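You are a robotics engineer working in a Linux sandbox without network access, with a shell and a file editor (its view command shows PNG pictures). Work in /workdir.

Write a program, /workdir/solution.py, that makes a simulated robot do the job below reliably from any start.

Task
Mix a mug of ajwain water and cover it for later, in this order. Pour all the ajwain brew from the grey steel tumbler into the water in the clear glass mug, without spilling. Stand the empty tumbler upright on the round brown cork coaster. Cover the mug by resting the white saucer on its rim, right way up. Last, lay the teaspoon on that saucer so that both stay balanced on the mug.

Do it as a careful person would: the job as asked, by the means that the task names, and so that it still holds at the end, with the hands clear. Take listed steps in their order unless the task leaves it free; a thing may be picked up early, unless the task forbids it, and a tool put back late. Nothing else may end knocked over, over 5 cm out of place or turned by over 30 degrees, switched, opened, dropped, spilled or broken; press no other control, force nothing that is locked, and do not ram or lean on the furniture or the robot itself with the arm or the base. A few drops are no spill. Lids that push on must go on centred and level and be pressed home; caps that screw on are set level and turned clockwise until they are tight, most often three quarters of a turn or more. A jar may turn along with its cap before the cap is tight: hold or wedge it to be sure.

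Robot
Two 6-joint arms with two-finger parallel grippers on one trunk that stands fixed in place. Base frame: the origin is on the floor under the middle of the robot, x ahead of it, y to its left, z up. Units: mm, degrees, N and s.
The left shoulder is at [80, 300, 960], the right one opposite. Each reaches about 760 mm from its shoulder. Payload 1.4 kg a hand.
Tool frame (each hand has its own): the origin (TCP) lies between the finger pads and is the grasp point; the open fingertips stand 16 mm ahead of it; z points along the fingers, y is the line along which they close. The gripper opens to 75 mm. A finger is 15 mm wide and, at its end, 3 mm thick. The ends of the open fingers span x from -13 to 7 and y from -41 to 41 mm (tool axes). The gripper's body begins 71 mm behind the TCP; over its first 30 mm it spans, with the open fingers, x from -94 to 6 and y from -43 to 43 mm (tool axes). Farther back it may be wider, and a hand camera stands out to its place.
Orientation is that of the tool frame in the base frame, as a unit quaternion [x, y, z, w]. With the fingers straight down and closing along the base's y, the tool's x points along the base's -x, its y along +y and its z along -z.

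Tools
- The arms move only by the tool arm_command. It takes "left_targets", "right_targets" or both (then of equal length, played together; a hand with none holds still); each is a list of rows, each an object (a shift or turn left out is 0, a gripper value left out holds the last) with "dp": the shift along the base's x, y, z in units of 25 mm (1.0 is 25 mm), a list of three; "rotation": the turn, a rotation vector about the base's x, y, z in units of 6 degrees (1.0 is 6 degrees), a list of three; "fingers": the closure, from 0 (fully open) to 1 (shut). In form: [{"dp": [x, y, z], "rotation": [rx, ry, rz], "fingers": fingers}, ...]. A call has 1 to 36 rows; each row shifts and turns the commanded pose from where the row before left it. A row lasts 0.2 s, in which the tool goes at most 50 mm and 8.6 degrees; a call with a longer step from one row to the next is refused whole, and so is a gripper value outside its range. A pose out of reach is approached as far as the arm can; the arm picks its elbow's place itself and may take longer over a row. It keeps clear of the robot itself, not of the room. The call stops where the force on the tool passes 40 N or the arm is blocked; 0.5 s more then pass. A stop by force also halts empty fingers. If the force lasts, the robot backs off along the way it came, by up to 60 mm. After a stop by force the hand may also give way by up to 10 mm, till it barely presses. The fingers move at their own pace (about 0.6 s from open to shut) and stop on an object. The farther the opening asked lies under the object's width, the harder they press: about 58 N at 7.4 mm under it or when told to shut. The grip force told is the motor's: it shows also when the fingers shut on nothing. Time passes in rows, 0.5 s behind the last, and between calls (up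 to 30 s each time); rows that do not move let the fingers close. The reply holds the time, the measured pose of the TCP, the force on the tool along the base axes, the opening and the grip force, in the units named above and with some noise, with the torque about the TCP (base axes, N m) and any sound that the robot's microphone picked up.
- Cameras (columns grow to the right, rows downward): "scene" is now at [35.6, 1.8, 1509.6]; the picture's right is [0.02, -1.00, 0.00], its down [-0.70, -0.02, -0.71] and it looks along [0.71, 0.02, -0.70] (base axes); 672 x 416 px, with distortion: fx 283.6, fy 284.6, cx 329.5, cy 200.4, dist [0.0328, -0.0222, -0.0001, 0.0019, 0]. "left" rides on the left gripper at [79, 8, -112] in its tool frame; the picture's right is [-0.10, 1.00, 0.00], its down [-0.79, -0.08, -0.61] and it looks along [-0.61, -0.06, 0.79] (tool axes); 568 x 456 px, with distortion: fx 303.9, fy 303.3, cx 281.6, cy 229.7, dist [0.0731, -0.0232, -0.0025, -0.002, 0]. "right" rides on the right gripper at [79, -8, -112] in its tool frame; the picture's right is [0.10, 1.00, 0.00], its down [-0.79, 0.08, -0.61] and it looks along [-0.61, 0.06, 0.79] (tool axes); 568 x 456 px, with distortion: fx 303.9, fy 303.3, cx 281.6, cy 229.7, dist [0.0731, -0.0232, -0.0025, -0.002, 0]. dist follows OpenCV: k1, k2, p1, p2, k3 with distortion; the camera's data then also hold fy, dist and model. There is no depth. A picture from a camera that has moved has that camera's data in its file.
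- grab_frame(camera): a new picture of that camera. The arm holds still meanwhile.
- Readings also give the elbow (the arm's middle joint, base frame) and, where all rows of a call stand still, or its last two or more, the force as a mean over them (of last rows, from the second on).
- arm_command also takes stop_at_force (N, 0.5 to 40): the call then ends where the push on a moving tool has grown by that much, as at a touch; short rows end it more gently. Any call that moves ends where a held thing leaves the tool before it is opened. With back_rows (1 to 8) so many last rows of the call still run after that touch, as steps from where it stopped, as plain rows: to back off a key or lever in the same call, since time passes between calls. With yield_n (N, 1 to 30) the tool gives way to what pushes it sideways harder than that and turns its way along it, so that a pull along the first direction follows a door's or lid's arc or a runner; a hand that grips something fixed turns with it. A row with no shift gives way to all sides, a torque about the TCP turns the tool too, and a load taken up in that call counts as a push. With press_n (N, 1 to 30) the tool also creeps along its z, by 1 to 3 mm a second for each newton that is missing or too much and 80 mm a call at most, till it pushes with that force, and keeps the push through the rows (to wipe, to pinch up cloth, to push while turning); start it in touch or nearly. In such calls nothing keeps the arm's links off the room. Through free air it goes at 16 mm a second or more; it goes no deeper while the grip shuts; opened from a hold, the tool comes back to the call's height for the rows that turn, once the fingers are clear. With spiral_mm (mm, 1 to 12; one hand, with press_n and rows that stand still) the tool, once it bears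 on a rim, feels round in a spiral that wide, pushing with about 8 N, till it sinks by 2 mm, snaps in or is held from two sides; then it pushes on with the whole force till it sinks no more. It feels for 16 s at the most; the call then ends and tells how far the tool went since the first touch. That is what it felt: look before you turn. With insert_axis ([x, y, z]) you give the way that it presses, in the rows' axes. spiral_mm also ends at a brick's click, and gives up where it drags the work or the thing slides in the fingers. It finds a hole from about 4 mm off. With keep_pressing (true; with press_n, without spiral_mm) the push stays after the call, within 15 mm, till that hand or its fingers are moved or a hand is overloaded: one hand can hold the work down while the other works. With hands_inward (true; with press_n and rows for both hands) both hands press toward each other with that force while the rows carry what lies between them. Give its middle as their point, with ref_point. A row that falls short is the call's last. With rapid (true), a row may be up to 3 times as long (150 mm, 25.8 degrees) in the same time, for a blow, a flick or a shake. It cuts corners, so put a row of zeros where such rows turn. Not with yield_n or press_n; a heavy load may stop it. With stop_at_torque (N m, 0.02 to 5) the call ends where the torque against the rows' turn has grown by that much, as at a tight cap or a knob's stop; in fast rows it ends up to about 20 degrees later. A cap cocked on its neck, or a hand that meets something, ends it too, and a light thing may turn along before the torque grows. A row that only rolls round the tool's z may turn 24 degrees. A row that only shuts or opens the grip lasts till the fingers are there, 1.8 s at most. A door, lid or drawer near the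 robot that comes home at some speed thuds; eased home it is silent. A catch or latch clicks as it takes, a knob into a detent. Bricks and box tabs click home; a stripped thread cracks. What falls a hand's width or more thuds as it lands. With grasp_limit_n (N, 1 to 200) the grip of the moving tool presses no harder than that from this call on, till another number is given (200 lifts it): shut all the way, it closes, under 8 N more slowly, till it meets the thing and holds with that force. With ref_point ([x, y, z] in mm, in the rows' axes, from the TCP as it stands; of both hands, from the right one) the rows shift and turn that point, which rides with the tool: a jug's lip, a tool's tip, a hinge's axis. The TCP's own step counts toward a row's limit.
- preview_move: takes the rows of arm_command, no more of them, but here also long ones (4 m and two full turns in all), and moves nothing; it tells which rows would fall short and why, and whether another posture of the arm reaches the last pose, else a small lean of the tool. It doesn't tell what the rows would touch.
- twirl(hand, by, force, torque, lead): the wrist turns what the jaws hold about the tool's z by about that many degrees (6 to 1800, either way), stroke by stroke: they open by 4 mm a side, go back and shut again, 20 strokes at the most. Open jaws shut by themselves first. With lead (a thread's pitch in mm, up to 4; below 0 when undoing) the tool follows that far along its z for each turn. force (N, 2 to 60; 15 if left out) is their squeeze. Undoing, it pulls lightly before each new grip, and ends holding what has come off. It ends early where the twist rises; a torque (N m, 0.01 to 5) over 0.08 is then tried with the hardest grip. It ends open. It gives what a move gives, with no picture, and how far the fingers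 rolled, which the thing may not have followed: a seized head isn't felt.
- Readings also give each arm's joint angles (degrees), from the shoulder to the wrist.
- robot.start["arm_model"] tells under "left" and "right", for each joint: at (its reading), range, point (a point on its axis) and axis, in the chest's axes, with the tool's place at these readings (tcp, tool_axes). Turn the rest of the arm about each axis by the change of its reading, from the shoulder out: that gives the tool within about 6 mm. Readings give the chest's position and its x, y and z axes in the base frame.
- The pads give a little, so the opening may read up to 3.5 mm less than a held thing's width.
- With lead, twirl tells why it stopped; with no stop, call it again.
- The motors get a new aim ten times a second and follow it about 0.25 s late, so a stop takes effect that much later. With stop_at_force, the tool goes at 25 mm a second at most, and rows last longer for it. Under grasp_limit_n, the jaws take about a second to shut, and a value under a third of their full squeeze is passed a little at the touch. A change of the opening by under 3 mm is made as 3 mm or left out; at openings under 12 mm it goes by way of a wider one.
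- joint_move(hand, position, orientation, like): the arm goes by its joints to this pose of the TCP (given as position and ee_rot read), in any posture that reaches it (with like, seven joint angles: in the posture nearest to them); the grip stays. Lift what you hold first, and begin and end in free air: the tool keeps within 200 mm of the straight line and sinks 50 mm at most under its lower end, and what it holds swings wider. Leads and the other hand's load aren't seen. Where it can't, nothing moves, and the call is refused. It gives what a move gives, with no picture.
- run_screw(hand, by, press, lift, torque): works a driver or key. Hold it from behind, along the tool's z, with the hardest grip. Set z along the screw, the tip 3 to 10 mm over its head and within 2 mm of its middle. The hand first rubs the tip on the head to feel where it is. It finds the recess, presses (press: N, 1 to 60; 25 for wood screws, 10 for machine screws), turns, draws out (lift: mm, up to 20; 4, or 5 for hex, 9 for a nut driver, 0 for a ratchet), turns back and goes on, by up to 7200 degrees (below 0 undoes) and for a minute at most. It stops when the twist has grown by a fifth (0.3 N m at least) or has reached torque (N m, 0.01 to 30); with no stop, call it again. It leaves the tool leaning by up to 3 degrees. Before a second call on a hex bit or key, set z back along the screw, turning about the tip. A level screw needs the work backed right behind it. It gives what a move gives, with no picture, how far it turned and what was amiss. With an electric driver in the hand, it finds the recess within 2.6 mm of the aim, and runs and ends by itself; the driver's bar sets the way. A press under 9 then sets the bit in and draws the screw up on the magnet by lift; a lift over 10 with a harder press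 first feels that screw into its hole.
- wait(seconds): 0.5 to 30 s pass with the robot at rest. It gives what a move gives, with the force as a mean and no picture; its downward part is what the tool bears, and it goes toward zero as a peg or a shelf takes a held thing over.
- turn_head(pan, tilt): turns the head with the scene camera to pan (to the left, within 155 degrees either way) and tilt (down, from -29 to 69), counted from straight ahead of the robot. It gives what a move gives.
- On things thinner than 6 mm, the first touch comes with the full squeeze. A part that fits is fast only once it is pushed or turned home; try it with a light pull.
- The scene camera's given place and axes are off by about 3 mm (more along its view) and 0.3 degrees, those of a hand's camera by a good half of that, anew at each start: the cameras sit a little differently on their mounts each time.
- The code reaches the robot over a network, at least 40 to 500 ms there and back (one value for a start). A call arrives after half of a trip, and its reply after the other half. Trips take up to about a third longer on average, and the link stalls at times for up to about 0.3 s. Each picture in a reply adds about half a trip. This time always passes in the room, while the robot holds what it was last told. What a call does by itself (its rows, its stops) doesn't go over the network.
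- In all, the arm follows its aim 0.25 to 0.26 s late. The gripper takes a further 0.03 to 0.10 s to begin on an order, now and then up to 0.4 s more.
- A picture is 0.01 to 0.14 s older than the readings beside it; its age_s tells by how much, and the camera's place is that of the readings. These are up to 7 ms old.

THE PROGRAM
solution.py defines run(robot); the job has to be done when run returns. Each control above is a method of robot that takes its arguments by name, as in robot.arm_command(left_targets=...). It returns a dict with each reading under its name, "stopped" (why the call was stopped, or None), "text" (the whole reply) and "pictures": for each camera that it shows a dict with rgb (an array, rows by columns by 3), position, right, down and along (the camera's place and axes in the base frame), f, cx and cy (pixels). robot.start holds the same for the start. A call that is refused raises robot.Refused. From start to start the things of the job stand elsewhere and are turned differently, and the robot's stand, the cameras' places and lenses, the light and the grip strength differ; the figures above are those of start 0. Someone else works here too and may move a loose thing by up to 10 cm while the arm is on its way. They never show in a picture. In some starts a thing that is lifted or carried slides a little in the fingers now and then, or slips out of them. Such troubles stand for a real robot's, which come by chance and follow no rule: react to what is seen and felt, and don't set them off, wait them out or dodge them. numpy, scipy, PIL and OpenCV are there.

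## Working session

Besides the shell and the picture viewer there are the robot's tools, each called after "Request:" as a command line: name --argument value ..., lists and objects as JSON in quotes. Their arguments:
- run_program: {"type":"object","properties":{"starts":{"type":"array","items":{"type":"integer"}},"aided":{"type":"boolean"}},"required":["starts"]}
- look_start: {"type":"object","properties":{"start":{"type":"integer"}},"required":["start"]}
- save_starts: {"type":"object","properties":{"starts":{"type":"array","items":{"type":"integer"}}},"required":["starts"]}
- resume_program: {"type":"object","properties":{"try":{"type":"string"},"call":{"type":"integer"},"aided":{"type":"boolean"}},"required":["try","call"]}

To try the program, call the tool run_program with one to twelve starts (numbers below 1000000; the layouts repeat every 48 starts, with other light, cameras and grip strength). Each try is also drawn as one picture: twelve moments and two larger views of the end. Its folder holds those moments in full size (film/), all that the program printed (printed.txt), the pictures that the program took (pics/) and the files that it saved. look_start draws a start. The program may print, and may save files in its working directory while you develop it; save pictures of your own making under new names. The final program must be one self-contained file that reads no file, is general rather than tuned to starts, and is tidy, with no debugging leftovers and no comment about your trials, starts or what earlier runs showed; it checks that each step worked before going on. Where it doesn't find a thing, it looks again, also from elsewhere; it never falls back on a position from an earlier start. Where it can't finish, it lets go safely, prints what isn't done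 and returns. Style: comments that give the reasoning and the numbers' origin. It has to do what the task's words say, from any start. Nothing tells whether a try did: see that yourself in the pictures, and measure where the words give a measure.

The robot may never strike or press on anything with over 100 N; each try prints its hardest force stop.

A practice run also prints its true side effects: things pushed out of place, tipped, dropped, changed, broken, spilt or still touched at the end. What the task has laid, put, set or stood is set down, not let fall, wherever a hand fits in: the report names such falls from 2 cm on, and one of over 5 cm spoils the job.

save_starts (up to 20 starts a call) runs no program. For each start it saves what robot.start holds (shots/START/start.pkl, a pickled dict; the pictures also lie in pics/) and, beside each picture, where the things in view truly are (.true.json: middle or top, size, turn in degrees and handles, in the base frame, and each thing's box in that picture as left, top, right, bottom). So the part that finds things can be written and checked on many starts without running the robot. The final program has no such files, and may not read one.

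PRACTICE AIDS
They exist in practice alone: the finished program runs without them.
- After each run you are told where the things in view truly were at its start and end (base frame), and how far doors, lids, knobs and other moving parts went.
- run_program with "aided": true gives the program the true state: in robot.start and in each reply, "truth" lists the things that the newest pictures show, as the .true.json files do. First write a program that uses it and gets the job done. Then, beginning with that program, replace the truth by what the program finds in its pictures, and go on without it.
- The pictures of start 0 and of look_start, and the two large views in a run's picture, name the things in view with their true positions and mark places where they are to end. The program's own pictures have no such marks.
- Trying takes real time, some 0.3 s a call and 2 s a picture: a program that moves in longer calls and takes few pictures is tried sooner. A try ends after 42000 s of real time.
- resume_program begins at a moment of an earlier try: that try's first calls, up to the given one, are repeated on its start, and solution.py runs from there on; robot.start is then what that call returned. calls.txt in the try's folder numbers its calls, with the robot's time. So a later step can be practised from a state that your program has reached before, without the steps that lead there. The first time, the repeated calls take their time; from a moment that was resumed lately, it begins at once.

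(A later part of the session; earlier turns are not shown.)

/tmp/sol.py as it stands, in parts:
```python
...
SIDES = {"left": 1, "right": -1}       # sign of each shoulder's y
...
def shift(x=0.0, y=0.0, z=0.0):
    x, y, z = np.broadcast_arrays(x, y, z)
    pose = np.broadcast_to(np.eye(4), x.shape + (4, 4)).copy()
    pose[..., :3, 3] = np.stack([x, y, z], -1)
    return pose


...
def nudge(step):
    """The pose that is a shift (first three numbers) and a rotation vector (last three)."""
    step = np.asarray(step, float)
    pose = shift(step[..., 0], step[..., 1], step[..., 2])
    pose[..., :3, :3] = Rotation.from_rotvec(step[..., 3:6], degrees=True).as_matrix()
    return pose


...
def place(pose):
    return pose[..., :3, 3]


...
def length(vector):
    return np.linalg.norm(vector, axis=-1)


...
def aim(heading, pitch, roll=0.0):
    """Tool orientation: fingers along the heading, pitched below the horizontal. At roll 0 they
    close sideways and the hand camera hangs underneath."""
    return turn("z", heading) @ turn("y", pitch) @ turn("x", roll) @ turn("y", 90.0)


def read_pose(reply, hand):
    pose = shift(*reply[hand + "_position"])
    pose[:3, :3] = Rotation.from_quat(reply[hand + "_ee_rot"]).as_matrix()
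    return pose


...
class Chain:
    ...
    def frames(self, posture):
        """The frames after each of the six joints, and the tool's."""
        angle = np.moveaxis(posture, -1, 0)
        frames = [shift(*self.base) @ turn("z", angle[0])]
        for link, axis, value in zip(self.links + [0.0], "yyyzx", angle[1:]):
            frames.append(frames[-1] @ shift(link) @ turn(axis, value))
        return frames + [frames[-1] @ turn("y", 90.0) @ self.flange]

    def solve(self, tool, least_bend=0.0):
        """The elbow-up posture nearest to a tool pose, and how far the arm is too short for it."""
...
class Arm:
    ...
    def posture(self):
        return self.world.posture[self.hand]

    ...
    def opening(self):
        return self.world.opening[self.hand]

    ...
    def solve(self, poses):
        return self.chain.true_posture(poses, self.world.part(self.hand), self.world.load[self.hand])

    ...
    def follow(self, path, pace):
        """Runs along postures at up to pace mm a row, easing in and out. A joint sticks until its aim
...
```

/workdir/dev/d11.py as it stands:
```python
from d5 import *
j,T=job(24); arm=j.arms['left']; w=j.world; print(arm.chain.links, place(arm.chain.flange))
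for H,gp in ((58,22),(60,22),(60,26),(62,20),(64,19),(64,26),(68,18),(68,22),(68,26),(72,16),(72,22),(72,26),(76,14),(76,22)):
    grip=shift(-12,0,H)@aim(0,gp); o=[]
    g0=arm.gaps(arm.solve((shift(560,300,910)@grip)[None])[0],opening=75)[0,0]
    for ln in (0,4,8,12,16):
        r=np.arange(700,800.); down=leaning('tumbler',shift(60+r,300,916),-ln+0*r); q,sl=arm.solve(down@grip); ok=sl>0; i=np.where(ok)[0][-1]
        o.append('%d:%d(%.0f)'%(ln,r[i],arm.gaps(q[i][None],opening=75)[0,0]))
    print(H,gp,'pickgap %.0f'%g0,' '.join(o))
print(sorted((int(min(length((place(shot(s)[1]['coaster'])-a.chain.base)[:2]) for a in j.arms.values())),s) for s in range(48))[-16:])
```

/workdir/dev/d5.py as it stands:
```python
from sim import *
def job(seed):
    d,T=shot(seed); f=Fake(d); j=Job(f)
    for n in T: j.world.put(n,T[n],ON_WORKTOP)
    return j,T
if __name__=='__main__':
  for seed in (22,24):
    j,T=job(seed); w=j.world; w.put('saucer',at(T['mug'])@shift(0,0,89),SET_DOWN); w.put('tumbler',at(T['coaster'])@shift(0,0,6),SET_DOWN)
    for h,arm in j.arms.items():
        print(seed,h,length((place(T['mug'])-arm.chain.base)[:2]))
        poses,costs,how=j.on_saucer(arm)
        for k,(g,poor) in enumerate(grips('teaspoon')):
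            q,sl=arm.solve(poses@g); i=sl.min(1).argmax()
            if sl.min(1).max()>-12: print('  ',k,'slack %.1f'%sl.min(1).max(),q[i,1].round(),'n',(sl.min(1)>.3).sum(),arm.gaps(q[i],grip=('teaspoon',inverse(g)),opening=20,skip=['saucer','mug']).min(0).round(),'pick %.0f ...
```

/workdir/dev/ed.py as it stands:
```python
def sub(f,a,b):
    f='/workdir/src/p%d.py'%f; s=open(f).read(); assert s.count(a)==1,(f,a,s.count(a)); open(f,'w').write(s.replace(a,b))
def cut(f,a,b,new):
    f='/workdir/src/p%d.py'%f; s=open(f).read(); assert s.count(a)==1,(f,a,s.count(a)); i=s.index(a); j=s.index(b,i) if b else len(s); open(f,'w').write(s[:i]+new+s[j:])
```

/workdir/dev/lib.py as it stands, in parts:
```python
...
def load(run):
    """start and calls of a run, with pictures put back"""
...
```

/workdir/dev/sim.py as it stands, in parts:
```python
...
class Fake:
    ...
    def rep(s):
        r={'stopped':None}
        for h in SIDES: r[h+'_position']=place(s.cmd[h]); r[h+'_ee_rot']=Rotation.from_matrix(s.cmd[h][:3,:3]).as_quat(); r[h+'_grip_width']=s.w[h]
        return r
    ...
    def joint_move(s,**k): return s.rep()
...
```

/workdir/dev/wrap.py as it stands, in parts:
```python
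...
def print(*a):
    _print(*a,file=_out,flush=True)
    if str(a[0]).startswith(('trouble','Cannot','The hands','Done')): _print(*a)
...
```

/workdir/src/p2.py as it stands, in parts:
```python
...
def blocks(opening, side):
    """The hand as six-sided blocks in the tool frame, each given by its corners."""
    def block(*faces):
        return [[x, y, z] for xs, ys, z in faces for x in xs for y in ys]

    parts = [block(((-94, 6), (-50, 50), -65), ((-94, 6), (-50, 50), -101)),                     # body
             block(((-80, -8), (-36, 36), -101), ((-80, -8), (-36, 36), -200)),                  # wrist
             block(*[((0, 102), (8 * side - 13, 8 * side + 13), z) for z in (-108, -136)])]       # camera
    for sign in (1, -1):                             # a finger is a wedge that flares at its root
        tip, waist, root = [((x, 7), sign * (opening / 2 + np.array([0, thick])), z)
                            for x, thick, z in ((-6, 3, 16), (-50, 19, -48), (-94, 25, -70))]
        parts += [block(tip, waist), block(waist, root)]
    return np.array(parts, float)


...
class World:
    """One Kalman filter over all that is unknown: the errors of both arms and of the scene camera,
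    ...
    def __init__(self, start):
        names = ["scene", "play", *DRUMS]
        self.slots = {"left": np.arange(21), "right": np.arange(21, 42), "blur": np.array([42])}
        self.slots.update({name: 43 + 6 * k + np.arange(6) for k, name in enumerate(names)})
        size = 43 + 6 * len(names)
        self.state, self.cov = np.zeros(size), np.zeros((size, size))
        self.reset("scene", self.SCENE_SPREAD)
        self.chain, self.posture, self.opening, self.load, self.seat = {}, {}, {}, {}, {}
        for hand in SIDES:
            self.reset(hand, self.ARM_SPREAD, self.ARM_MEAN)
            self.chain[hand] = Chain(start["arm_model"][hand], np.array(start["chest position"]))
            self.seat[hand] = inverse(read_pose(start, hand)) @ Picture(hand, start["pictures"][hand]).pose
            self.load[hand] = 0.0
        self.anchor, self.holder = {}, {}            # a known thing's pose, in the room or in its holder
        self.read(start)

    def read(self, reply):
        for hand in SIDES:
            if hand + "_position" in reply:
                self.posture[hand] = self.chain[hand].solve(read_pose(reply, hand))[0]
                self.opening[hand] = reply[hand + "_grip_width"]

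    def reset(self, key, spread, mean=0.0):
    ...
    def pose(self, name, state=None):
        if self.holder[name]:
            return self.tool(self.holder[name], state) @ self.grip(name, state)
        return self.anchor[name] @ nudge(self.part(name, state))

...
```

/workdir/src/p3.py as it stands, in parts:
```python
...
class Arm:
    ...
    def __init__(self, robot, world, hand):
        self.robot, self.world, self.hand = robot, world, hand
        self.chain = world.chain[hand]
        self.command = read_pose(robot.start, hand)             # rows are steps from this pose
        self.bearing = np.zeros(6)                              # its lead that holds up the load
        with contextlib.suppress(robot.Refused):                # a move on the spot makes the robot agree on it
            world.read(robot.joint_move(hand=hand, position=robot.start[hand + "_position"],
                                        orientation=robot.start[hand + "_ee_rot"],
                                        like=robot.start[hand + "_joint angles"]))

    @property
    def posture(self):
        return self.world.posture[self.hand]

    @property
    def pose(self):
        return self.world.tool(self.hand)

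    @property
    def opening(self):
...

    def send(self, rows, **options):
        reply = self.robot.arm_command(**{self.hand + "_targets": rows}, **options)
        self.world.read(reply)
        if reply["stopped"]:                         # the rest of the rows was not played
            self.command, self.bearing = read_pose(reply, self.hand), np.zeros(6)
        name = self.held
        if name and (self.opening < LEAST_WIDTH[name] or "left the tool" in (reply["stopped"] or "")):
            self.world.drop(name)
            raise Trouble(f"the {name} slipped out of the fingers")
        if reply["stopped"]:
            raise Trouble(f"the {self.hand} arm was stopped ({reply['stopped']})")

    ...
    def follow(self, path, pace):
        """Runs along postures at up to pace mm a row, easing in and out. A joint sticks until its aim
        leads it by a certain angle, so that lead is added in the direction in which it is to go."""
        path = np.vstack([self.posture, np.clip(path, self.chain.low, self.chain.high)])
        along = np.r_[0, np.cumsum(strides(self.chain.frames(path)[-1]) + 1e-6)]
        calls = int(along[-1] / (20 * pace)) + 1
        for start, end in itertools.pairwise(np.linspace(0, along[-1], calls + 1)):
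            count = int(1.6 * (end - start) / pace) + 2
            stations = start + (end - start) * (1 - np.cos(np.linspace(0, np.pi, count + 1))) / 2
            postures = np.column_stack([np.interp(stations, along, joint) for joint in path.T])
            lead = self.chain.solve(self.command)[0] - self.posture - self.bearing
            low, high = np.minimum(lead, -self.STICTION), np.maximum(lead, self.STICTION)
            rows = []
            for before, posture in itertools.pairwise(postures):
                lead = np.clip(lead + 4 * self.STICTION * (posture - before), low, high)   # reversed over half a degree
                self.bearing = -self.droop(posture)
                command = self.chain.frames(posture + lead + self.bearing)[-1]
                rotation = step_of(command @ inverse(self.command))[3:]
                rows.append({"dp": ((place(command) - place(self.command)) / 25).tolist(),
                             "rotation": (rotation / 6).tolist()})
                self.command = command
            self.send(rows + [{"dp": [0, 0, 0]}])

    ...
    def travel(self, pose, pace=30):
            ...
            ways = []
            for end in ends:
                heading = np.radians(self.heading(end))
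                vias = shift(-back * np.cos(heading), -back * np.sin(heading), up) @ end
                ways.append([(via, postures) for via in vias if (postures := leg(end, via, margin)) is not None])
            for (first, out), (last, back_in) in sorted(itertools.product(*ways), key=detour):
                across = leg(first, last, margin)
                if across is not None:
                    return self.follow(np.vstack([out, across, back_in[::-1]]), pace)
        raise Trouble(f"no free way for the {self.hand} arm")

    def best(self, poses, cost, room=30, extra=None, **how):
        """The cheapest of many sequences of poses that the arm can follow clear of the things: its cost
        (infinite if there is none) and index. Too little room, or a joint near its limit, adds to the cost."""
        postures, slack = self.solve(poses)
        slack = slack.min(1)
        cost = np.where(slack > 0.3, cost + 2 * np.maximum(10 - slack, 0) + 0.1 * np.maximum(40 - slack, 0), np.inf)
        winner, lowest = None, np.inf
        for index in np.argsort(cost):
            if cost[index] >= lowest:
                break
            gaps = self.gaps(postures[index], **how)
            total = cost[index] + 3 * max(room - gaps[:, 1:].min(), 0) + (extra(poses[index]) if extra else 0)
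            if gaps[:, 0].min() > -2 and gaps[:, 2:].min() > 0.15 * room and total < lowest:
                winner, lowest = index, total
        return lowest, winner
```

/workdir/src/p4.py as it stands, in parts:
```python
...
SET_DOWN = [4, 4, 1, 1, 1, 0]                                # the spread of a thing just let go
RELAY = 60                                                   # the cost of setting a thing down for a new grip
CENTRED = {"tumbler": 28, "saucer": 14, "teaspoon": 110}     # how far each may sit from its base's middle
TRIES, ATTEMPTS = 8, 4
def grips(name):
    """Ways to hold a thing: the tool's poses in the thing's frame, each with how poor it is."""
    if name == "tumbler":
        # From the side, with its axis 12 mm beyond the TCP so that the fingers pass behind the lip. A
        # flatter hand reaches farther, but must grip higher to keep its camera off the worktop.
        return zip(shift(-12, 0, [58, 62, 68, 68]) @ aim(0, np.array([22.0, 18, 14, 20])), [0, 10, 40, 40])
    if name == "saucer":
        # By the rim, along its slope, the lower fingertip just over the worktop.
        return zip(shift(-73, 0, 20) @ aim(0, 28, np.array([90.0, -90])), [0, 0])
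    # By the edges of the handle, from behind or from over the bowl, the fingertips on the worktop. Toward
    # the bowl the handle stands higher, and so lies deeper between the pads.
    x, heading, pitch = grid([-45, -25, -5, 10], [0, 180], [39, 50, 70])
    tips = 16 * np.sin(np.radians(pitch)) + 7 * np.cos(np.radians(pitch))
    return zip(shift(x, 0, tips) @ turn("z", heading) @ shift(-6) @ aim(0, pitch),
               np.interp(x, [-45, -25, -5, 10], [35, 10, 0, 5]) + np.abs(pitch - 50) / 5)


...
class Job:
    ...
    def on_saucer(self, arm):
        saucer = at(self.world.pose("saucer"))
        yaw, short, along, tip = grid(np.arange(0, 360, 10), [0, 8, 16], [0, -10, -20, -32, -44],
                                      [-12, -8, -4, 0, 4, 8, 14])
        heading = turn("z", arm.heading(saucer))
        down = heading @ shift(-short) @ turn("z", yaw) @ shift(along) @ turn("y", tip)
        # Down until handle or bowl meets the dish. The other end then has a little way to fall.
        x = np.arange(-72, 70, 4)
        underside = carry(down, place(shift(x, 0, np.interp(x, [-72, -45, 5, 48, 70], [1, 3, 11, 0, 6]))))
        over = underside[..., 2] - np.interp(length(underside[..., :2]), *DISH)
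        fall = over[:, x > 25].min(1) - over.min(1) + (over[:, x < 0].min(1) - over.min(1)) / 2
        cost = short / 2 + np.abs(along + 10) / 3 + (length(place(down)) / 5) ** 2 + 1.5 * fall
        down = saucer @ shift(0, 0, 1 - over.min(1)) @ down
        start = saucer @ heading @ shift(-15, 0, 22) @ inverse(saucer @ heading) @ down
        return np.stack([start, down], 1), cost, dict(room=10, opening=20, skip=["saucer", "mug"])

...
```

```bash
cd /workdir/dev && cat > c6.py <<'E'
from lib import *
s,log=load(sys.argv[1]); w=World(s); lo,hi=int(sys.argv[2]),int(sys.argv[3]); h=sys.argv[4]
cmd={k:read_pose(s,k) for k in SIDES}
np.set_printoptions(precision=1)
for i,(k,kw,r) in enumerate(log):
    if k=='arm_command':
        hh='left' if 'left_targets' in kw else 'right'
        for row in kw[hh+'_targets']:
            p=place(cmd[hh])+25*np.array(row.get('dp',[0,0,0])); cmd[hh]=nudge(np.r_[0,0,0,6*np.array(row.get('rotation',[0,0,0]))])@cmd[hh]; cmd[hh][:3,3]=p
        if r['stopped']: cmd[hh]=read_pose(r,hh)
    if lo<=i+1<=hi and h+'_position' in r and k=='arm_command':
        w.read(r); c=w.chain[h].solve(cmd[h])[0]; print(i+1,r['clock'],'n%d'%len(kw.get(h+'_targets',[])),'pos',r[h+'_position'],'q',w.posture[h],'c-q',c-w.posture[h],r[h+'_wrist_force'],r[h+'_ft_torque'])
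E
python c6.py 015_start25 133 168 right; python -c "
from lib import *
s,_=load('015_start25'); w=World(s); print(w.chain['right'].low,w.chain['right'].high)"
```

```text
133 288.3 n19 pos [419.0, -238.9, 971.4] q [  1.5 -75.5  77.2  82.   32.2 -85.2] c-q [ 1.1  2.1 -3.1  2.5 -2.7  1. ] [-4.3, 0.4, -0.3] [-0.06, 0.0, -0.05]
136 291.8 n8 pos [422.1, -234.3, 971.7] q [  4.  -74.3  74.8  84.3  28.5 -90.6] c-q [ 1.7  1.5 -2.5  1.7 -3.6  1.8] [-3.6, 0.1, -1.4] [0.02, 0.01, -0.06]
137 293.2 n4 pos [423.4, -232.1, 968.7] q [  4.5 -74.7  76.1  82.3  27.9 -89.3] c-q [ 1.7  0.1 -1.3  0.8 -3.9  2.7] [3.5, -1.2, 1.4] [0.02, 0.03, 0.02]
138 294.5 n3 pos [420.0, -233.2, 970.9] q [  4.8 -75.5  76.5  82.4  27.1 -87.9] c-q [ 1.4  0.8 -2.4  1.9 -3.4  2.1] [1.6, -0.8, -1.5] [0.03, 0.0, 0.04]
139 299.1 n20 pos [416.7, -227.8, 924.3] q [  -5.6  -69.1   86.1   77.9   52.9 -103.7] c-q [ 1.3  0.9 -0.7 -0.5 -3.6  2. ] [-3.9, 1.3, 2.4] [-0.06, 0.12, -0.02]
141 301.2 n6 pos [417.7, -226.4, 924.6] q [  -4.7  -69.    85.1   78.1   51.1 -102.1] c-q [ 1.9  1.  -1.1 -0.4 -5.6  2.7] [-1.5, -2.6, 3.6] [0.05, 0.09, 0.02]
142 302.6 n4 pos [418.2, -226.2, 924.4] q [  -4.   -69.2   84.8   77.8   49.6 -100.9] c-q [ 1.9  1.3 -1.2 -0.5 -6.2  2.2] [0.0, -2.5, 5.3] [0.12, 0.13, 0.05]
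143 303.9 n3 pos [418.0, -226.4, 924.1] q [  -3.9  -69.1   84.6   78.3   49.3 -101.6] c-q [ 1.7  1.4 -1.1 -0.2 -6.5  1.8] [-0.6, -2.2, 5.6] [0.06, 0.12, 0.01]
144 305.1 n3 pos [418.3, -226.8, 924.1] q [  -4.   -69.    84.4   78.4   49.3 -101.7] c-q [ 1.6  1.5 -0.3 -1.  -6.7  2.2] [0.8, -0.2, 8.0] [0.08, 0.24, -0.02]
145 306.4 n3 pos [418.2, -227.2, 923.9] q [  -4.1  -69.4   85.1   77.5   49.5 -101.2] c-q [ 1.5  2.   0.  -0.5 -7.1  2. ] [3.7, -2.0, 9.6] [0.01, 0.28, 0.06]
147 307.9 n3 pos [417.8, -227.1, 923.0] q [  -4.1  -69.3   85.3   77.4   49.5 -101.3] c-q [ 1.6  2.6 -0.  -0.7 -7.6  1.7] [-2.8, 0.8, 8.1] [0.03, 0.26, 0.01]
149 310.4 n2 pos [414.3, -228.2, 922.5] q [  -4.3  -69.3   85.3   78.5   49.4 -101.6] c-q [ 1.8  2.5  0.  -1.8 -7.5  2. ] [-4.2, -0.6, 9.8] [0.04, 0.14, 0.0]
151 313.1 n9 pos [407.5, -234.0, 942.7] q [  -4.   -71.1   81.9   84.5   46.2 -101.8] c-q [ 1.5 -0.5 -2.2  1.1 -4.1  2.3] [-1.0, 0.5, -2.3] [0.03, -0.05, -0.02]
154 319.5 n19 pos [413.6, -215.2, 1092.2] q [  1.8 -95.6  80.7  66.2  36.7 -46.6] c-q [ 1.   2.2 -5.   4.5 -2.5 -0. ] [-0.5, -0.8, -2.7] [0.02, -0.02, 0.08]
155 324.0 n19 pos [497.0, -181.4, 1050.2] q [ 11.3 -85.3  83.1  41.4  15.4 -18.8] c-q [ 0.3  3.3 -5.1  5.4 -0.4  0.5] [-1.2, -1.3, 1.4] [-0.03, 0.06, 0.04]
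159 326.8 n5 pos [509.4, -177.4, 1046.8] q [ 10.8 -81.2  78.5  43.4  17.1 -18. ] c-q [-0.4  3.5 -6.5  6.8  0.8  0.2] [-4.2, -1.3, -2.2] [-0.07, -0.11, -0.01]
161 328.2 n3 pos [509.2, -178.2, 1051.7] q [ 10.5 -81.3  77.6  44.4  17.8 -18.2] c-q [-0.2  3.8 -7.   7.2  0.4 -0.5] [-4.3, 0.1, -3.4] [0.0, -0.06, -0.05]
163 330.3 n6 pos [519.3, -172.9, 1042.0] q [ 10.7 -81.3  82.1  36.4  18.4 -18.4] c-q [-0.   4.  -4.   8.5 -0.9 -0.6] [1.3, 0.0, 7.1] [0.03, 0.22, -0.02]
165 331.7 n3 pos [519.3, -172.7, 1041.8] q [ 10.8 -81.4  82.3  36.1  18.4 -18.5] c-q [-0.1  4.2 -4.2  9.  -0.8 -0.5] [-1.1, -0.2, 4.0] [0.06, 0.07, 0.03]
166 333.2 n2 pos [519.6, -172.5, 1043.5] q [ 10.7 -81.4  82.1  36.2  18.8 -18.6] c-q [ 0.   4.2 -3.9  8.9 -1.2 -0.4] [-1.4, -0.1, -1.2] [0.06, -0.04, 0.02]
168 336.5 n12 pos [487.8, -187.0, 1089.4] q [  9.2 -90.9  84.4  39.7  20.  -19. ] c-q [  0.3   6.3 -13.7  15.5  -0.9  -0.6] [0.1, 0.5, -0.9] [0.0, -0.03, -0.02]
[-147.99 -178.01   16.    -74.25  -88.   -117.99] [173.01  27.99 161.26 101.75  88.   118.01]
```

```bash
cd /workdir/dev && python c6.py 015_start25 60 133 right | cut -c1-140; python -c "
from lib import *
s,log=load('015_start25')
for i in (68,72,74,75,80): print(i+1,log[i][2]['text'][:900],'\n')"
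```

```text
60 150.2 n19 pos [497.9, -132.0, 1081.1] q [  0.4 -74.9  97.1  -3.   58.7  92.6] c-q [-0.2  0.4  0.6 -1.8  0.6  1.2] [-0.1, -0.4, 1.2] [-0.0
62 152.1 n4 pos [501.2, -131.9, 1085.8] q [  0.4 -74.5  96.   -3.7  58.8  91.7] c-q [-0.2  0.5 -0.7 -1.1  0.8  0.1] [-4.6, 0.7, -1.2] [-0.02
64 161.8 n27 pos [477.1, -90.4, 1060.7] q [ 17.5 -89.8  98.6  15.8  16.7  38.7] c-q [ 0.1 -0.9  0.2 -1.3  0.2 -0.5] [4.0, -0.1, 0.5] [0.02, 
65 167.9 n27 pos [372.1, -77.7, 1024.3] q [  46.  -108.5  125.4    1.8  -28.2   12.1] c-q [ 0.3 -0.9  0.6 -0.7 -0.3  0.4] [3.9, 1.9, -0.1] [
68 175.7 n23 pos [530.1, -120.8, 1107.4] q [ 20.1 -88.6  94.    6.6   2.7  -0.8] c-q [-0.1  0.4 -1.  -1.5  0.3 -0.3] [-4.2, -0.7, -2.6] [-0.
69 181.0 n23 pos [726.1, -146.2, 1011.6] q [  8.5 -43.1  54.   -1.5  20.6  -6. ] c-q [ 0.2  0.4 -0.7 -1.5 -0.  -0.3] [-5.9, -1.0, 0.2] [-0.0
73 185.6 n14 pos [774.0, -118.9, 1010.2] q [ 10.5 -25.6  23.   10.5  18.   -4.6] c-q [ 0.4  1.4 -1.6 -0.5 -0.   0.3] [-18.0, -3.8, -2.7] [-0
75 187.2 n4 pos [776.2, -115.6, 1010.5] q [ 10.7 -24.4  21.2  10.5  18.   -4.7] c-q [ 0.4  1.3 -0.4 -0.5  0.4  0.3] [-10.8, -3.5, -0.2] [-0.
76 188.7 n4 pos [776.5, -115.5, 1010.4] q [ 10.7 -24.2  20.9  10.5  18.3  -4.7] c-q [ 0.4  0.6  2.  -0.6  0.4  0.4] [8.5, 0.6, 4.7] [-0.55, 
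77 190.1 n4 pos [775.0, -115.8, 1010.8] q [ 10.7 -25.2  22.7   9.7  18.1  -4.7] c-q [0.3 0.2 1.7 0.  0.5 0.4] [9.0, 1.6, 4.4] [-0.38, 0.64, 
78 191.6 n4 pos [774.7, -115.7, 1010.7] q [ 10.7 -25.3  23.    9.5  18.1  -4.7] c-q [0.3 1.  0.3 1.  0.7 0.5] [9.3, 0.2, 5.2] [-0.43, 0.64, 
79 193.0 n4 pos [774.8, -115.7, 1009.6] q [ 10.7 -24.9  21.9  10.6  18.1  -4.6] c-q [ 0.2  1.4 -0.6  0.8  0.8  0.5] [-3.7, -1.5, 1.2] [-0.14
81 195.7 n9 pos [775.1, -116.2, 1010.5] q [ 10.6 -25.5  23.8   8.2  18.4  -4.2] c-q [ 0.3  2.3  1.3 -1.7  0.6 -0. ] [7.0, 0.2, 9.0] [-0.85, 
83 197.1 n3 pos [775.0, -116.1, 1009.6] q [ 10.6 -25.4  23.7   8.4  18.5  -4.1] c-q [ 0.3  2.6  1.7 -0.8  0.5 -0.1] [2.2, -1.3, 8.8] [-0.82,
84 198.6 n2 pos [773.9, -117.3, 1012.0] q [ 10.5 -26.1  24.5   8.2  18.5  -4. ] c-q [ 0.4  3.3  0.8 -0.6  0.5 -0.1] [-8.5, -1.5, -1.2] [0.02
86 202.4 n15 pos [722.2, -145.3, 1025.6] q [  8.5 -45.   62.6 -17.4  20.4  -4.1] c-q [-0.7 -0.2 -2.6  9.   0.9 -0.7] [6.3, 2.5, 1.5] [-0.03,
88 207.9 n22 pos [532.6, -448.8, 1012.2] q [-20.  -75.3  79.3  35.5   8.5  -3.5] c-q [-0.6  1.8 -5.2  6.8  1.   0.5] [3.7, -1.3, 0.9] [-0.02
89 213.0 n22 pos [194.5, -471.9, 1048.8] q [ -49.5 -105.6   87.9   90.6   -2.6   -2.5] c-q [-1.1  2.7 -2.5  3.   0.9  0.6] [2.0, -1.2, 0.2] 
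92 218.0 n2 pos [192.8, -471.9, 1048.7] q [ -49.9 -105.9   88.1   90.5   -2.5   -2.4] c-q [-0.7  3.  -2.8  3.1  0.8  0.5] [1.1, 0.1, 0.5] [0
93 224.7 n29 pos [635.3, -348.2, 1032.5] q [ -0.5 -60.7  59.3  38.3  -3.  -52.1] c-q [ 0.8  3.2 -6.2  5.4 -2.3  1. ] [-5.9, 0.2, -1.2] [0.01
96 230.2 n19 pos [615.0, -346.7, 990.1] q [ -6.9 -67.8  83.3  11.8   1.8  19.8] c-q [-1.2  0.4 -3.4  4.7  3.1  0.6] [5.8, -0.9, 0.0] [-0.01,
97 234.6 n19 pos [596.8, -361.3, 967.4] q [-14.  -68.4 102.   -9.7   9.6  82.5] c-q [-1.5  1.6 -0.3 -1.1  4.8  0.8] [0.4, 0.2, 1.7] [-0.03, 
100 236.8 n4 pos [598.3, -359.9, 968.4] q [-14.4 -67.9 101.4  -9.7  11.3  82.8] c-q [-1.5  1.8 -1.  -1.4  4.9  0.8] [-3.6, 1.1, 0.2] [-0.02,
101 239.8 n12 pos [640.7, -354.0, 951.5] q [-12.3 -58.4  92.  -10.8   9.7  83.1] c-q [-1.   2.  -1.2 -1.1  4.2  1.1] [-5.1, 1.1, 0.8] [-0.05
103 241.4 n4 pos [640.4, -357.1, 950.2] q [-12.7 -58.2  91.9 -10.7  10.1  83.7] c-q [-1.4  2.  -1.3 -0.2  4.4  0.8] [-4.9, 1.6, 1.0] [-0.06,
104 242.7 n3 pos [640.4, -357.8, 950.1] q [-12.8 -58.2  91.6 -10.1  10.2  83.4] c-q [-1.6  2.  -1.  -0.2  4.5  0.4] [-3.4, 2.2, 1.1] [0.03, 
105 243.9 n3 pos [640.4, -358.4, 949.9] q [-13.  -58.1  91.7 -10.5  10.6  83.5] c-q [-1.7  1.9 -0.1 -0.7  4.1  0.3] [-1.7, 1.2, 1.5] [0.03, 
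107 245.6 n2 pos [642.4, -361.9, 953.9] q [-13.3 -57.9  91.6 -11.9  10.7  83.5] c-q [-1.4  1.7 -0.   0.7  4.1  0.2] [-0.4, -0.4, 1.6] [-0.03
109 248.3 n9 pos [637.5, -361.5, 981.2] q [-13.3 -62.1  89.5  -4.1  10.4  83.4] c-q [-1.4 -0.7 -1.7 -4.   4.6  0.8] [0.0, -0.2, -5.1] [0.07,
112 255.8 n30 pos [452.3, -180.4, 1059.8] q [  10.9 -107.8  124.6    1.5   -0.2   86. ] c-q [-2.2  0.5  0.6 -6.2  5.8  1.3] [0.1, -0.5, 0.5]
116 258.9 n6 pos [460.7, -177.5, 1046.3] q [   8.5 -103.3  126.4   -5.9    6.3   86.2] c-q [-2.3  1.1  0.1 -6.2  6.   1.5] [-0.3, 0.3, 0.9] 
119 261.3 n7 pos [463.4, -177.1, 1039.8] q [   8.5 -101.8  127.4   -9.1    6.4   86.2] c-q [-2.3  1.4  0.1 -5.8  6.1  1.6] [-0.7, 0.4, 0.5] 
121 262.8 n3 pos [463.4, -177.1, 1038.3] q [   8.3 -101.5  127.6   -9.6    6.9   86.2] c-q [-2.1  1.7  0.5 -2.5  5.4  1.2] [-0.8, 0.5, 1.8] 
122 264.0 n2 pos [463.4, -177.4, 1038.3] q [   8.1 -101.5  127.7   -9.6    7.2   86.2] c-q [-1.9  1.7  0.5 -2.4  5.1  1.2] [-1.5, 0.5, 1.2] 
124 267.3 n12 pos [417.2, -187.0, 1055.2] q [   7.5 -115.8  131.9    1.2    7.5   86.1] c-q [-3.   0.8  0.6 -1.4  6.3 -0.2] [2.6, 1.9, 0.5] 
126 273.4 n25 pos [204.1, -502.8, 1053.3] q [ -52.2 -104.6   87.2   84.1   -2.7   -2.9] c-q [-1.2  3.5 -3.9  3.8  1.3 -0.1] [-0.1, 2.1, -3.0
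129 277.3 n2 pos [203.7, -503.2, 1053.5] q [ -52.4 -104.6   87.1   84.2   -2.7   -2.8] c-q [-1.1  3.5 -3.8  3.8  1.3 -0.2] [0.9, 1.5, -1.2] 
130 282.4 n21 pos [361.3, -210.4, 1024.9] q [  17.9 -102.3   95.6   62.1   -3.     1.7] c-q [-1.   2.9 -3.3  3.5  2.   0.1] [-0.1, -0.7, 0.6
133 288.3 n19 pos [419.0, -238.9, 971.4] q [  1.5 -75.5  77.2  82.   32.2 -85.2] c-q [ 1.1  2.1 -3.1  2.5 -2.7  1. ] [-4.3, 0.4, -0.3] [-0.0
69 clock: 181.0
left_position: [220.2, 486.3, 1050.8]
left_ee_rot: [-0.377, 0.916, 0.066, 0.118]
left_wrist_force: [0.7, -0.2, 0.3]
left_ft_torque: [-0.01, -0.01, -0.04]
left_grip_width: 75.1
left_grip_force: 0.1
left_joint angles: [-48.1, -8.2, 0.0, 95.2, 77.5, 91.0, -3.4]
left_elbow: [47.8, 287.1, 1221.0]
right_position: [726.1, -146.2, 1011.6]
right_ee_rot: [-0.209, 0.73, 0.15, 0.633]
right_wrist_force: [-5.9, -1.0, 0.2]
right_ft_torque: [-0.04, 0.07, 0.02]
right_grip_width: 63.6
right_grip_force: 15.0
right_joint angles: [8.4, 46.9, 0.0, 67.7, -15.3, 69.4, -6.0]
right_elbow: [270.8, -269.0, 1140.1]
right joints allow a turn about the tool's z of: [120.0, -110.0]
chest position: [-0.1, -0.0, 960.1]
chest axes: [[1.0, 0.0, 0.0], [0.0, 1.0, 0.0], [0.0, 0.0, 1.0]]
head pan, tilt: [0.0, 48.0] 

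73 clock: 185.6
left_position: [220.1, 486.3, 1050.8]
left_ee_rot: [-0.377, 0.916, 0.066, 0.118]
left_wrist_force: [1.1, 0.4, 0.3]
left_ft_torque: [0.0, -0.05, 0.0]
left_grip_width: 75.1
left_grip_force: 0.1
left_joint angles: [-48.1, -8.2, 0.0, 95.2, 77.5, 91.0, -3.4]
left_elbow: [47.8, 287.1, 1221.0]
right_position: [774.0, -118.9, 1010.2]
right_ee_rot: [-0.2, 0.725, 0.151, 0.642]
right_wrist_force: [-18.0, -3.8, -2.7]
right_ft_torque: [-0.07, -0.1, 0.04]
right_grip_width: 63.6
right_grip_force: 14.5
right_joint angles: [10.5, 64.2, 0.0, 37.1, -3.4, 72.1, -4.7]
right_elbow: [313.0, -253.0, 1074.9]
right joints allow a turn about the tool's z of: [120.0, -110.0]
chest position: [-0.1, -0.0, 960.1]
chest axes: [[1.0, 0.0, 0.0], [0.0, 1.0, 0.0], [0.0, 0.0, 1.0]]
head pan, tilt: [0.0, 48.0] 

75 clock: 187.2
left_position: [220.1, 486.2, 1050.8]
left_ee_rot: [-0.377, 0.916, 0.066, 0.118]
left_wrist_force: [-0.5, 0.2, 0.2]
left_ft_torque: [0.01, -0.01, 0.04]
left_grip_width: 75.1
left_grip_force: 0.1
left_joint angles: [-48.1, -8.2, 0.0, 95.2, 77.5, 91.0, -3.4]
left_elbow: [47.8, 287.1, 1221.0]
right_position: [776.2, -115.6, 1010.5]
right_ee_rot: [-0.202, 0.721, 0.152, 0.646]
right_wrist_force: [-10.8, -3.5, -0.2]
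right_ft_torque: [-0.18, 0.17, 0.1]
right_grip_width: 63.6
right_grip_force: 14.7
right_joint angles: [10.7, 65.5, 0.0, 35.1, -3.3, 71.9, -4.6]
right_elbow: [316.0, -251.9, 1070.1]
right joints allow a turn about the tool's z of: [120.0, -110.0]
chest position: [-0.1, -0.0, 960.1]
chest axes: [[1.0, 0.0, 0.0], [0.0, 1.0, 0.0], [0.0, 0.0, 1.0]]
head pan, tilt: [0.0, 48.0] 

76 clock: 188.7
left_position: [220.1, 486.2, 1050.8]
left_ee_rot: [-0.377, 0.916, 0.066, 0.118]
left_wrist_force: [-0.2, -0.2, -1.1]
left_ft_torque: [-0.03, -0.04, -0.03]
left_grip_width: 75.1
left_grip_force: 0.0
left_joint angles: [-48.1, -8.2, 0.0, 95.2, 77.5, 91.0, -3.4]
left_elbow: [47.8, 287.1, 1221.0]
right_position: [776.5, -115.5, 1010.4]
right_ee_rot: [-0.203, 0.72, 0.153, 0.646]
right_wrist_force: [8.5, 0.6, 4.7]
right_ft_torque: [-0.55, 0.93, -0.08]
right_grip_width: 63.6
right_grip_force: 14.9
right_joint angles: [10.7, 65.7, 0.0, 34.8, -3.3, 71.8, -4.7]
right_elbow: [316.0, -251.9, 1069.0]
right joints allow a turn about the tool's z of: [120.0, -110.0]
chest position: [-0.3, -0.0, 960.1]
chest axes: [[1.0, 0.0, 0.0002], [0.0, 1.0, 0.0], [-0.0002, 0.0, 1.0]]
head pan, tilt: [0.0, 48.0] 

81 clock: 195.7
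left_position: [220.1, 486.2, 1050.8]
left_ee_rot: [-0.377, 0.916, 0.066, 0.118]
left_wrist_force: [0.7, 0.0, -0.2]
left_ft_torque: [0.04, 0.0, 0.01]
left_grip_width: 75.1
left_grip_force: 0.1
left_joint angles: [-48.1, -8.2, 0.0, 95.2, 77.5, 91.0, -3.4]
left_elbow: [47.8, 287.1, 1221.0]
right_position: [775.1, -116.2, 1010.5]
right_ee_rot: [-0.2, 0.717, 0.156, 0.649]
right_wrist_force: [7.0, 0.2, 9.0]
right_ft_torque: [-0.85, 1.56, -0.1]
right_grip_width: 63.6
right_grip_force: 14.5
right_joint angles: [10.6, 64.5, 0.0, 37.7, -5.5, 71.6, -4.1]
right_elbow: [314.0, -253.0, 1074.2]
right joints allow a turn about the tool's z of: [120.0, -110.0]
chest position: [-0.4, -0.0, 960.1]
chest axes: [[1.0, 0.0, 0.0003], [0.0, 1.0, 0.0], [-0.0003, 0.0, 1.0]]
head pan, tilt: [0.0, 48.0] 
```

```bash
cd /workdir/dev && python -c "
from lib import *
s,log=load('015_start25')
print([l for l in log[85][2]['text'].split('\n') if not l.startswith(('left','chest'))]); print({k:v for k,v in log[85][2].items() if k in('stopped',)}); print(log[85][1]); print(log[0][2]['clock'],log[1][2]['clock'])
"; cat > c8.py <<'E'
from lib import *
np.set_printoptions(precision=1)
for run in sorted(glob.glob('/workdir/runs/01[2-9]*')):
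    try: s,log=pickle.load(open(run+'/log.pkl','rb'))
    except Exception: continue
    w=World(s); cmd={k:read_pose(s,k) for k in SIDES}; o=[]
    for i,(k,kw,r) in enumerate(log):
        if k=='joint_move' and isinstance(r,dict):
            cmd[kw['hand']]=read_pose({'h_position':kw['position'],'h_ee_rot':kw['orientation']},'h')
        if k=='arm_command':
            hh='left' if 'left_targets' in kw else 'right'; p0=place(cmd[hh]).copy()
            for row in kw[hh+'_targets']:
                p=place(cmd[hh])+25*np.array(row.get('dp',[0,0,0])); cmd[hh]=nudge(np.r_[0,0,0,6*np.array(row.get('rotation',[0,0,0]))])@cmd[hh]; cmd[hh][:3,3]=p
            if r['stopped']: cmd[hh]=read_pose(r,hh)
            w.read(r); d=w.chain[hh].solve(cmd[hh])[0]-w.posture[hh]
            if len(kw[hh+'_targets'])>16 and r[hh+'_grip_force']<5: o.append('%s%.1f'%(hh[0],abs(d).max()))
    print(run[-11:],' '.join(o[:40]))
E
python c8.py
```

```text
['clock: 202.4', 'right_position: [722.2, -145.3, 1025.6]', 'right_ee_rot: [-0.201, 0.679, 0.152, 0.689]', 'right_wrist_force: [6.3, 2.5, 1.5]', 'right_ft_torque: [-0.03, 0.16, -0.14]', 'right_grip_width: 75.1', 'right_grip_force: 0.1', 'right_joint angles: [8.5, 45.0, 0.0, 76.4, -31.2, 69.6, -4.2]', 'right_elbow: [264.0, -268.7, 1146.9]', "right joints allow a turn about the tool's z of: [120.0, -110.0]", 'head pan, tilt: [0.0, 48.0]']
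{'stopped': None}
{'right_targets': [{'dp': [-0.02869797581896819, -0.031236524318802025, 0.4838422370023818], 'rotation': [0.02927265521838619, -0.16039817555636915, -0.0040342264109884075]}, {'dp': [-0.13730237478350318, -0.10164316371529879, 1.4123809052554452], 'rotation': [0.08366150885896022, -0.46645494566174056, -0.012038629576736478]}, {'dp': [-0.12081759603229329, -0.14436684308191503, 0.08950887722169681], 'rotation': [-0.0017393673690734952, -0.03504447422738222, -0.020181036117858278]}, {'dp': [-0.14878588127235162, -0.19040598891243632, -0.010237347996471725], 'rotation': [-0.010538633842177124, -0.004102707315458683, -0.02848401391263643]}, {'dp': [-0.17711677108291496, -0.22714528637831904, -0.011895177878363939], 'rotation': [-0.009076068192439678, -0.0027625742118546105, -0.03509788629374107]}, {'dp': [-0.2256847326112029, -0.1383036791114364, -0.013274030976886024], 'rotation': [-0.004720358386447844, 7.753148656927473e-05, -0.0012158296192655927]}, {'dp': [-0.23846985210187086, -0.14227235532131316, -0.014171889774856936], 'rotation': [-0.005069005876710896, 0.00012159565107398087, -0.00021526127657941094]}, {'dp': [-0.2387029852105252, -0.1420829706989025, -0.014389606155959881], 'rotation': [-0.005172010364545438, 0.00015385645384981403, -0.000219057608397913]}, {'dp': [-0.22661628295973515, -0.13478548936032098, -0.013749549483991359], 'rotation': [-0.00501324934434901, 0.00017202144884500214, -0.00021179342274515325]}, {'dp': [-0.20274066038876298, -0.12079548759767249, -0.012234629518534348], 'rotation': [-0.004588556843667083, 0.00017459426305231724, -0.0001933436369035473]}, {'dp': [-0.1686527085098851, -0.10084072855062573, -0.010034300574766349], 'rotation': [-0.0039050572032682945, 0.00016046770071276916, -0.0001641096769262242]}, {'dp': [-0.1268261041950109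, -0.07585902246146929, -0.007543492597455952], 'rotation': [-0.0029799973281060773, 0.00012839144467073076, -0.00012500608166665227]}, {'dp': [-0.07938294525180481, -0.047010916502428016, -0.004941417016020751], 'rotation': [-0.0018562024321735343, 8.030414828746073e-05, -7.791845095905459e-05]}, {'dp': [-0.027183932638604347, -0.015909017766317674, -0.0017796272575105832], 'rotation': [-0.0006278825737132835, 2.6771840523055015e-05, -2.6396972714765973e-05]}, {'dp': [0, 0, 0]}]}
1.4 2.2
/012_start0 l0.5 l0.6 l1.0 l0.4 l0.5 l0.4 r0.8 r0.4 r0.4 r0.6 r0.8 r0.8 l0.4 r1.2 r0.4 r0.7 r0.5 r0.7 r0.6 r0.4 r0.7 r0.3 r0.4 r0.5 r0.6 r0.9 r0.6 r0.3 r0.5
/012_start2 l0.9 l0.8 l1.2 l0.8 l1.1 l0.9 r0.6 r1.0 r0.6 r0.7 r0.6 r0.4 r0.5 l0.4 r0.7 r1.2 r0.5 r0.9 r0.4 r0.3 r1.0 r0.9 r0.2 r1.4 r1.7 r0.4 r0.7 r0.5 r0.6 r2.4 r0.4 r0.6 r0.7 r0.5 r0.4 r0.7
/012_start3 l0.8 l0.9 l1.1 l0.6 r1.0 r0.8 r0.7 r0.9 r0.7 r0.5 r0.3 l0.5
/013_start0 l0.8 l0.9 l0.8 l0.9 l0.4 l0.2 r0.4 r0.4 r0.7 r0.8 r1.0 r0.4 l0.4 l0.9 l0.7 l0.7 l0.9 l1.3 l0.6 l0.8 r0.4 l0.7 l1.1 l0.8 l0.6 r0.4 l0.7 l0.8 l0.7 l0.8 r0.7 r1.0 r0.7
/013_start2 l1.0 l0.7 l0.9 l0.6 l1.0 l0.4 r0.8 r0.5 r0.6 r0.6 r0.6 r0.5 r0.3 l0.5 r0.6 r0.8 r1.0 r1.0 l0.4 r0.7 r0.7 r0.6 r0.6 r0.8 l0.2 l0.6 l0.6 l1.0 l0.6
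/013_start3 l0.6 l0.9 l0.9 l0.6 r1.1 r0.6 r0.5 r0.9 r0.7 r0.6 r0.7 l0.4 l0.8 l0.5 l0.7 l1.1 l0.9 l0.6 l0.7 r0.8 r0.9
/014_start1 l0.6 l0.7 l0.9 l0.6 l0.8 l0.9 l0.3 r0.8 r1.2 r0.8 r0.7 r1.2 r0.4 l0.7 l0.8 l0.8 r0.8 r0.7 r0.9 r0.7 l1.1 l0.7 l0.4 l0.6 l0.5
014_start14 l0.5 l1.5 l0.5 l0.7 l0.8 l0.3 r0.5 r0.6 r0.9 r1.1 r0.5 r0.3 r0.4 r1.1 r1.6 r0.6 r0.5 r0.8 r0.7 r0.5 r0.4 r0.5 r1.1 r0.5
014_start22 l0.7 l0.9 l0.8 l0.5 l0.5 r0.6 r0.9 r0.3 r0.8 r0.7 r0.9 r0.3 r0.6 r0.8 r0.5 r0.6 r1.1 r0.9 r0.7 r0.7 r1.0 l0.6 l0.8 l0.7 l0.6
014_start25 l0.9 l0.6 l0.5 l1.0 l0.6 l0.6 r0.7 r0.8 r0.6 r0.4 r0.2 r0.6 r0.7 r0.5
/014_start3 l0.5 l1.3 l1.2 l0.7 r0.3 r0.7 r0.6 r1.0 r0.7 r0.3 r0.5 l0.5 l0.6 l0.4 l0.5 l0.9 l1.0 l0.6 l0.4 l0.7 l0.8 l0.7 l0.9 l0.4 l0.3 r0.4 r0.8 r0.6 r0.6
014_start33 l0.9 l1.1 l0.6 l0.7 l0.7 r0.8 r1.1 r0.6 r0.7 r0.6 r0.5 r0.5 l0.7 l0.5 r0.4 r0.4 r0.7 r0.9 r0.7 r0.5 r0.5 r0.8 r0.5 r0.6 r0.6 r0.5 r0.5
015_start22 l0.6 l1.0 l0.6 l0.4 l0.8 r0.6 r0.5 r0.2 r1.0 r0.3 r0.8 r0.5 r0.6 r0.8 r0.5 r0.6 r0.8 r0.8 r0.4 r0.8 r0.8 l0.6 l0.9 l0.8 l0.4
015_start24 l0.3 r0.4 l0.6 l0.6 l0.6 l0.5 l0.6 r0.6 r0.9 r0.8 r1.0 r0.6 l1.0 l0.6 r0.6 r1.0 r0.6 r0.8 l0.7 l0.8 l0.5 l0.8 l0.5
015_start25 l0.5 l0.7 l0.6 l1.0 l0.7 l0.4 r0.7 r0.6 r0.5 r0.7 r0.5 r0.7 r6.8 r3.0 r6.2 r4.7 r4.8 r3.9 r3.5 r3.1 r3.6 r8.4 l0.5 l0.5 l0.7 l0.4 r11.8 r9.5 r17.7 r21.1 r7.0 l0.4 l0.7 l0.9 l0.4 r10.8 r9.8 r17.8 r21.5 r7.1
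015_start30 l0.6 l0.6 l1.1 l0.5 l0.9 l0.4 r0.9 r0.5 r0.8 r0.7 r0.6 r0.4 l0.7 l2.6 l3.2 l1.4
015_start34 l0.8 l0.7 l0.5 l0.4 r1.0 r1.0 r0.7 r0.8 r0.7 r0.4 l0.6 l0.8 l0.6 r0.7 r0.7 r0.6 r0.4 r0.4 r1.3 r1.3 r0.7 r0.3
015_start40 l0.7 l1.4 l0.7 l0.5 l0.5 r0.7 r0.7 r0.7 r0.6 r0.5 r0.3 r0.6 r1.5 r0.7 r0.7 l0.5 l1.0 l0.6 l0.3 l0.4 l0.4 l0.5 r0.8 r0.2 r0.3 l0.8 l0.4 l1.1 l1.1 r0.8 r0.6 r0.7 r0.6 l0.5 l1.0 l0.9 l0.8 r0.5 l0.5 l0.4
```

```bash
cd /workdir/dev && cp -r ../src ../src_v3 && cat > e1.py <<'E'
from ed import *
sub(2,"""             block(*[((0, 102), (8 * side - 13, 8 * side + 13), z) for z in (-108, -136)])]       # camera""",
"""             block(*[((0, x), (8 * side - 13, 8 * side + 13), z) for x, z in ((92, -106), (108, -134))])]   # camera""")
sub(2,"""        self.chain, self.posture, self.opening, self.load, self.seat = {}, {}, {}, {}, {}
""","""        self.chain, self.posture, self.joints, self.opening, self.load, self.seat = {}, {}, {}, {}, {}, {}
""")
sub(2,"""                self.opening[hand] = reply[hand + "_grip_width"]
""","""                self.joints[hand], self.opening[hand] = reply[hand + "_joint angles"], reply[hand + "_grip_width"]
""")
cut(3,"        self.command = read_pose(robot.start, hand) ","    @property\n    def posture",
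'''        self.command = None                          # rows are steps from this pose
        self.bearing = np.zeros(6)                   # the part of its lead that holds up the load
        self.headroom = -2.0                         # the least gap to the worktop; the hand's blocks are a little large
        self.sync()

''')
sub(3,'''    def send(self, rows, **options):''','''    def lead(self):
        """How far the joints' aim lies beyond them, other than for the load."""
        return self.chain.solve(self.command)[0] - self.posture - self.bearing

    def sync(self):
        """A move on the spot, which makes the robot agree on the commanded pose."""
        self.command = self.chain.frames(self.posture + self.bearing)[-1]
        with contextlib.suppress(self.robot.Refused):
            self.world.read(self.robot.joint_move(
                hand=self.hand, position=place(self.command).tolist(), like=self.world.joints[self.hand],
                orientation=Rotation.from_matrix(self.command[:3, :3]).as_quat().tolist()))

    def send(self, rows, **options):''')
sub(3,"""            lead = self.chain.solve(self.command)[0] - self.posture - self.bearing
            low""","""            lead = self.lead()
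            low""")
sub(3,"""                    return self.follow(np.vstack([out, across, back_in[::-1]]), pace)
""","""                    self.follow(np.vstack([out, across, back_in[::-1]]), pace)
                    if np.abs(self.lead()).max() > 2.5 and not self.held:    # more than friction: the robot has
                        self.sync()                                          # given up its aim at some obstacle
                    return
""")
sub(3,"gaps[:, 0].min() > -2 and","gaps[:, 0].min() > self.headroom and")
sub(4,"""shift(-12, 0, [58, 62, 68, 68]) @ aim(0, np.array([22.0, 18, 14, 20])), [0, 10, 40, 40])""",
"""shift(-12, 0, [58, 63, 72, 72]) @ aim(0, np.array([22.0, 19, 16, 24])), [0, 10, 35, 35])""")
sub(4,"(length(place(down)) / 5) ** 2","(length(place(down)) / 4) ** 2")
sub(4,'RELAY = 60 ','RELAY = 50 ')
sub(4,'{"tumbler": 28, "saucer": 14,','{"tumbler": 35, "saucer": 18,')
E
PYTHONPATH=. python e1.py; sed -i "s/r\[h+'_grip_width'\]=s.w\[h\]/r[h+'_grip_width']=s.w[h]; r[h+'_joint angles']=0/" sim.py; python d11.py
```

```text
[np.float64(20.00099997500125), np.float64(263.951056069113), np.float64(252.2333245231486), np.float64(74.08232651818041)] [ 44.02   0.04 166.25]
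58 22 pickgap 8 0:727(14) 4:744(4) 8:759(-7) 12:773(-17) 16:785(-28)
60 22 pickgap 10 0:727(16) 4:743(6) 8:759(-5) 12:773(-15) 16:785(-26)
60 26 pickgap 22 0:713(28) 4:731(17) 8:747(6) 12:763(-5) 16:777(-16)
62 20 pickgap 6 0:733(12) 4:749(2) 8:764(-8) 12:777(-19) 16:789(-29)
64 19 pickgap 5 0:735(12) 4:751(1) 8:766(-9) 12:779(-19) 16:791(-29)
64 26 pickgap 26 0:711(32) 4:730(21) 8:747(10) 12:763(-1) 16:777(-12)
68 18 pickgap 7 0:737(13) 4:753(2) 8:768(-8) 12:781(-18) 16:793(-28)
68 22 pickgap 18 0:724(24) 4:742(14) 8:758(3) 12:773(-8) 16:786(-18)
68 26 pickgap 30 0:710(36) 4:729(25) 8:746(14) 12:762(3) 16:777(-8)
72 16 pickgap 5 0:742(11) 4:758(1) 8:772(-9) 12:785(-19) 16:796(-29)
72 22 pickgap 22 0:723(28) 4:741(18) 8:757(7) 12:773(-4) 16:786(-14)
72 26 pickgap 34 0:708(40) 4:728(29) 8:746(18) 12:762(7) 16:777(-4)
76 14 pickgap 4 0:747(10) 4:762(-0) 8:776(-10) 12:789(-20) 16:799(-30)
76 22 pickgap 26 0:722(32) 4:740(22) 8:757(11) 12:773(0) 16:787(-10)
[(654, 16), (658, 9), (670, 7), (671, 32), (690, 11), (691, 28), (698, 46), (720, 37), (725, 45), (735, 14), (740, 6), (742, 30), (756, 40), (759, 24), (771, 34), (775, 25)]
```

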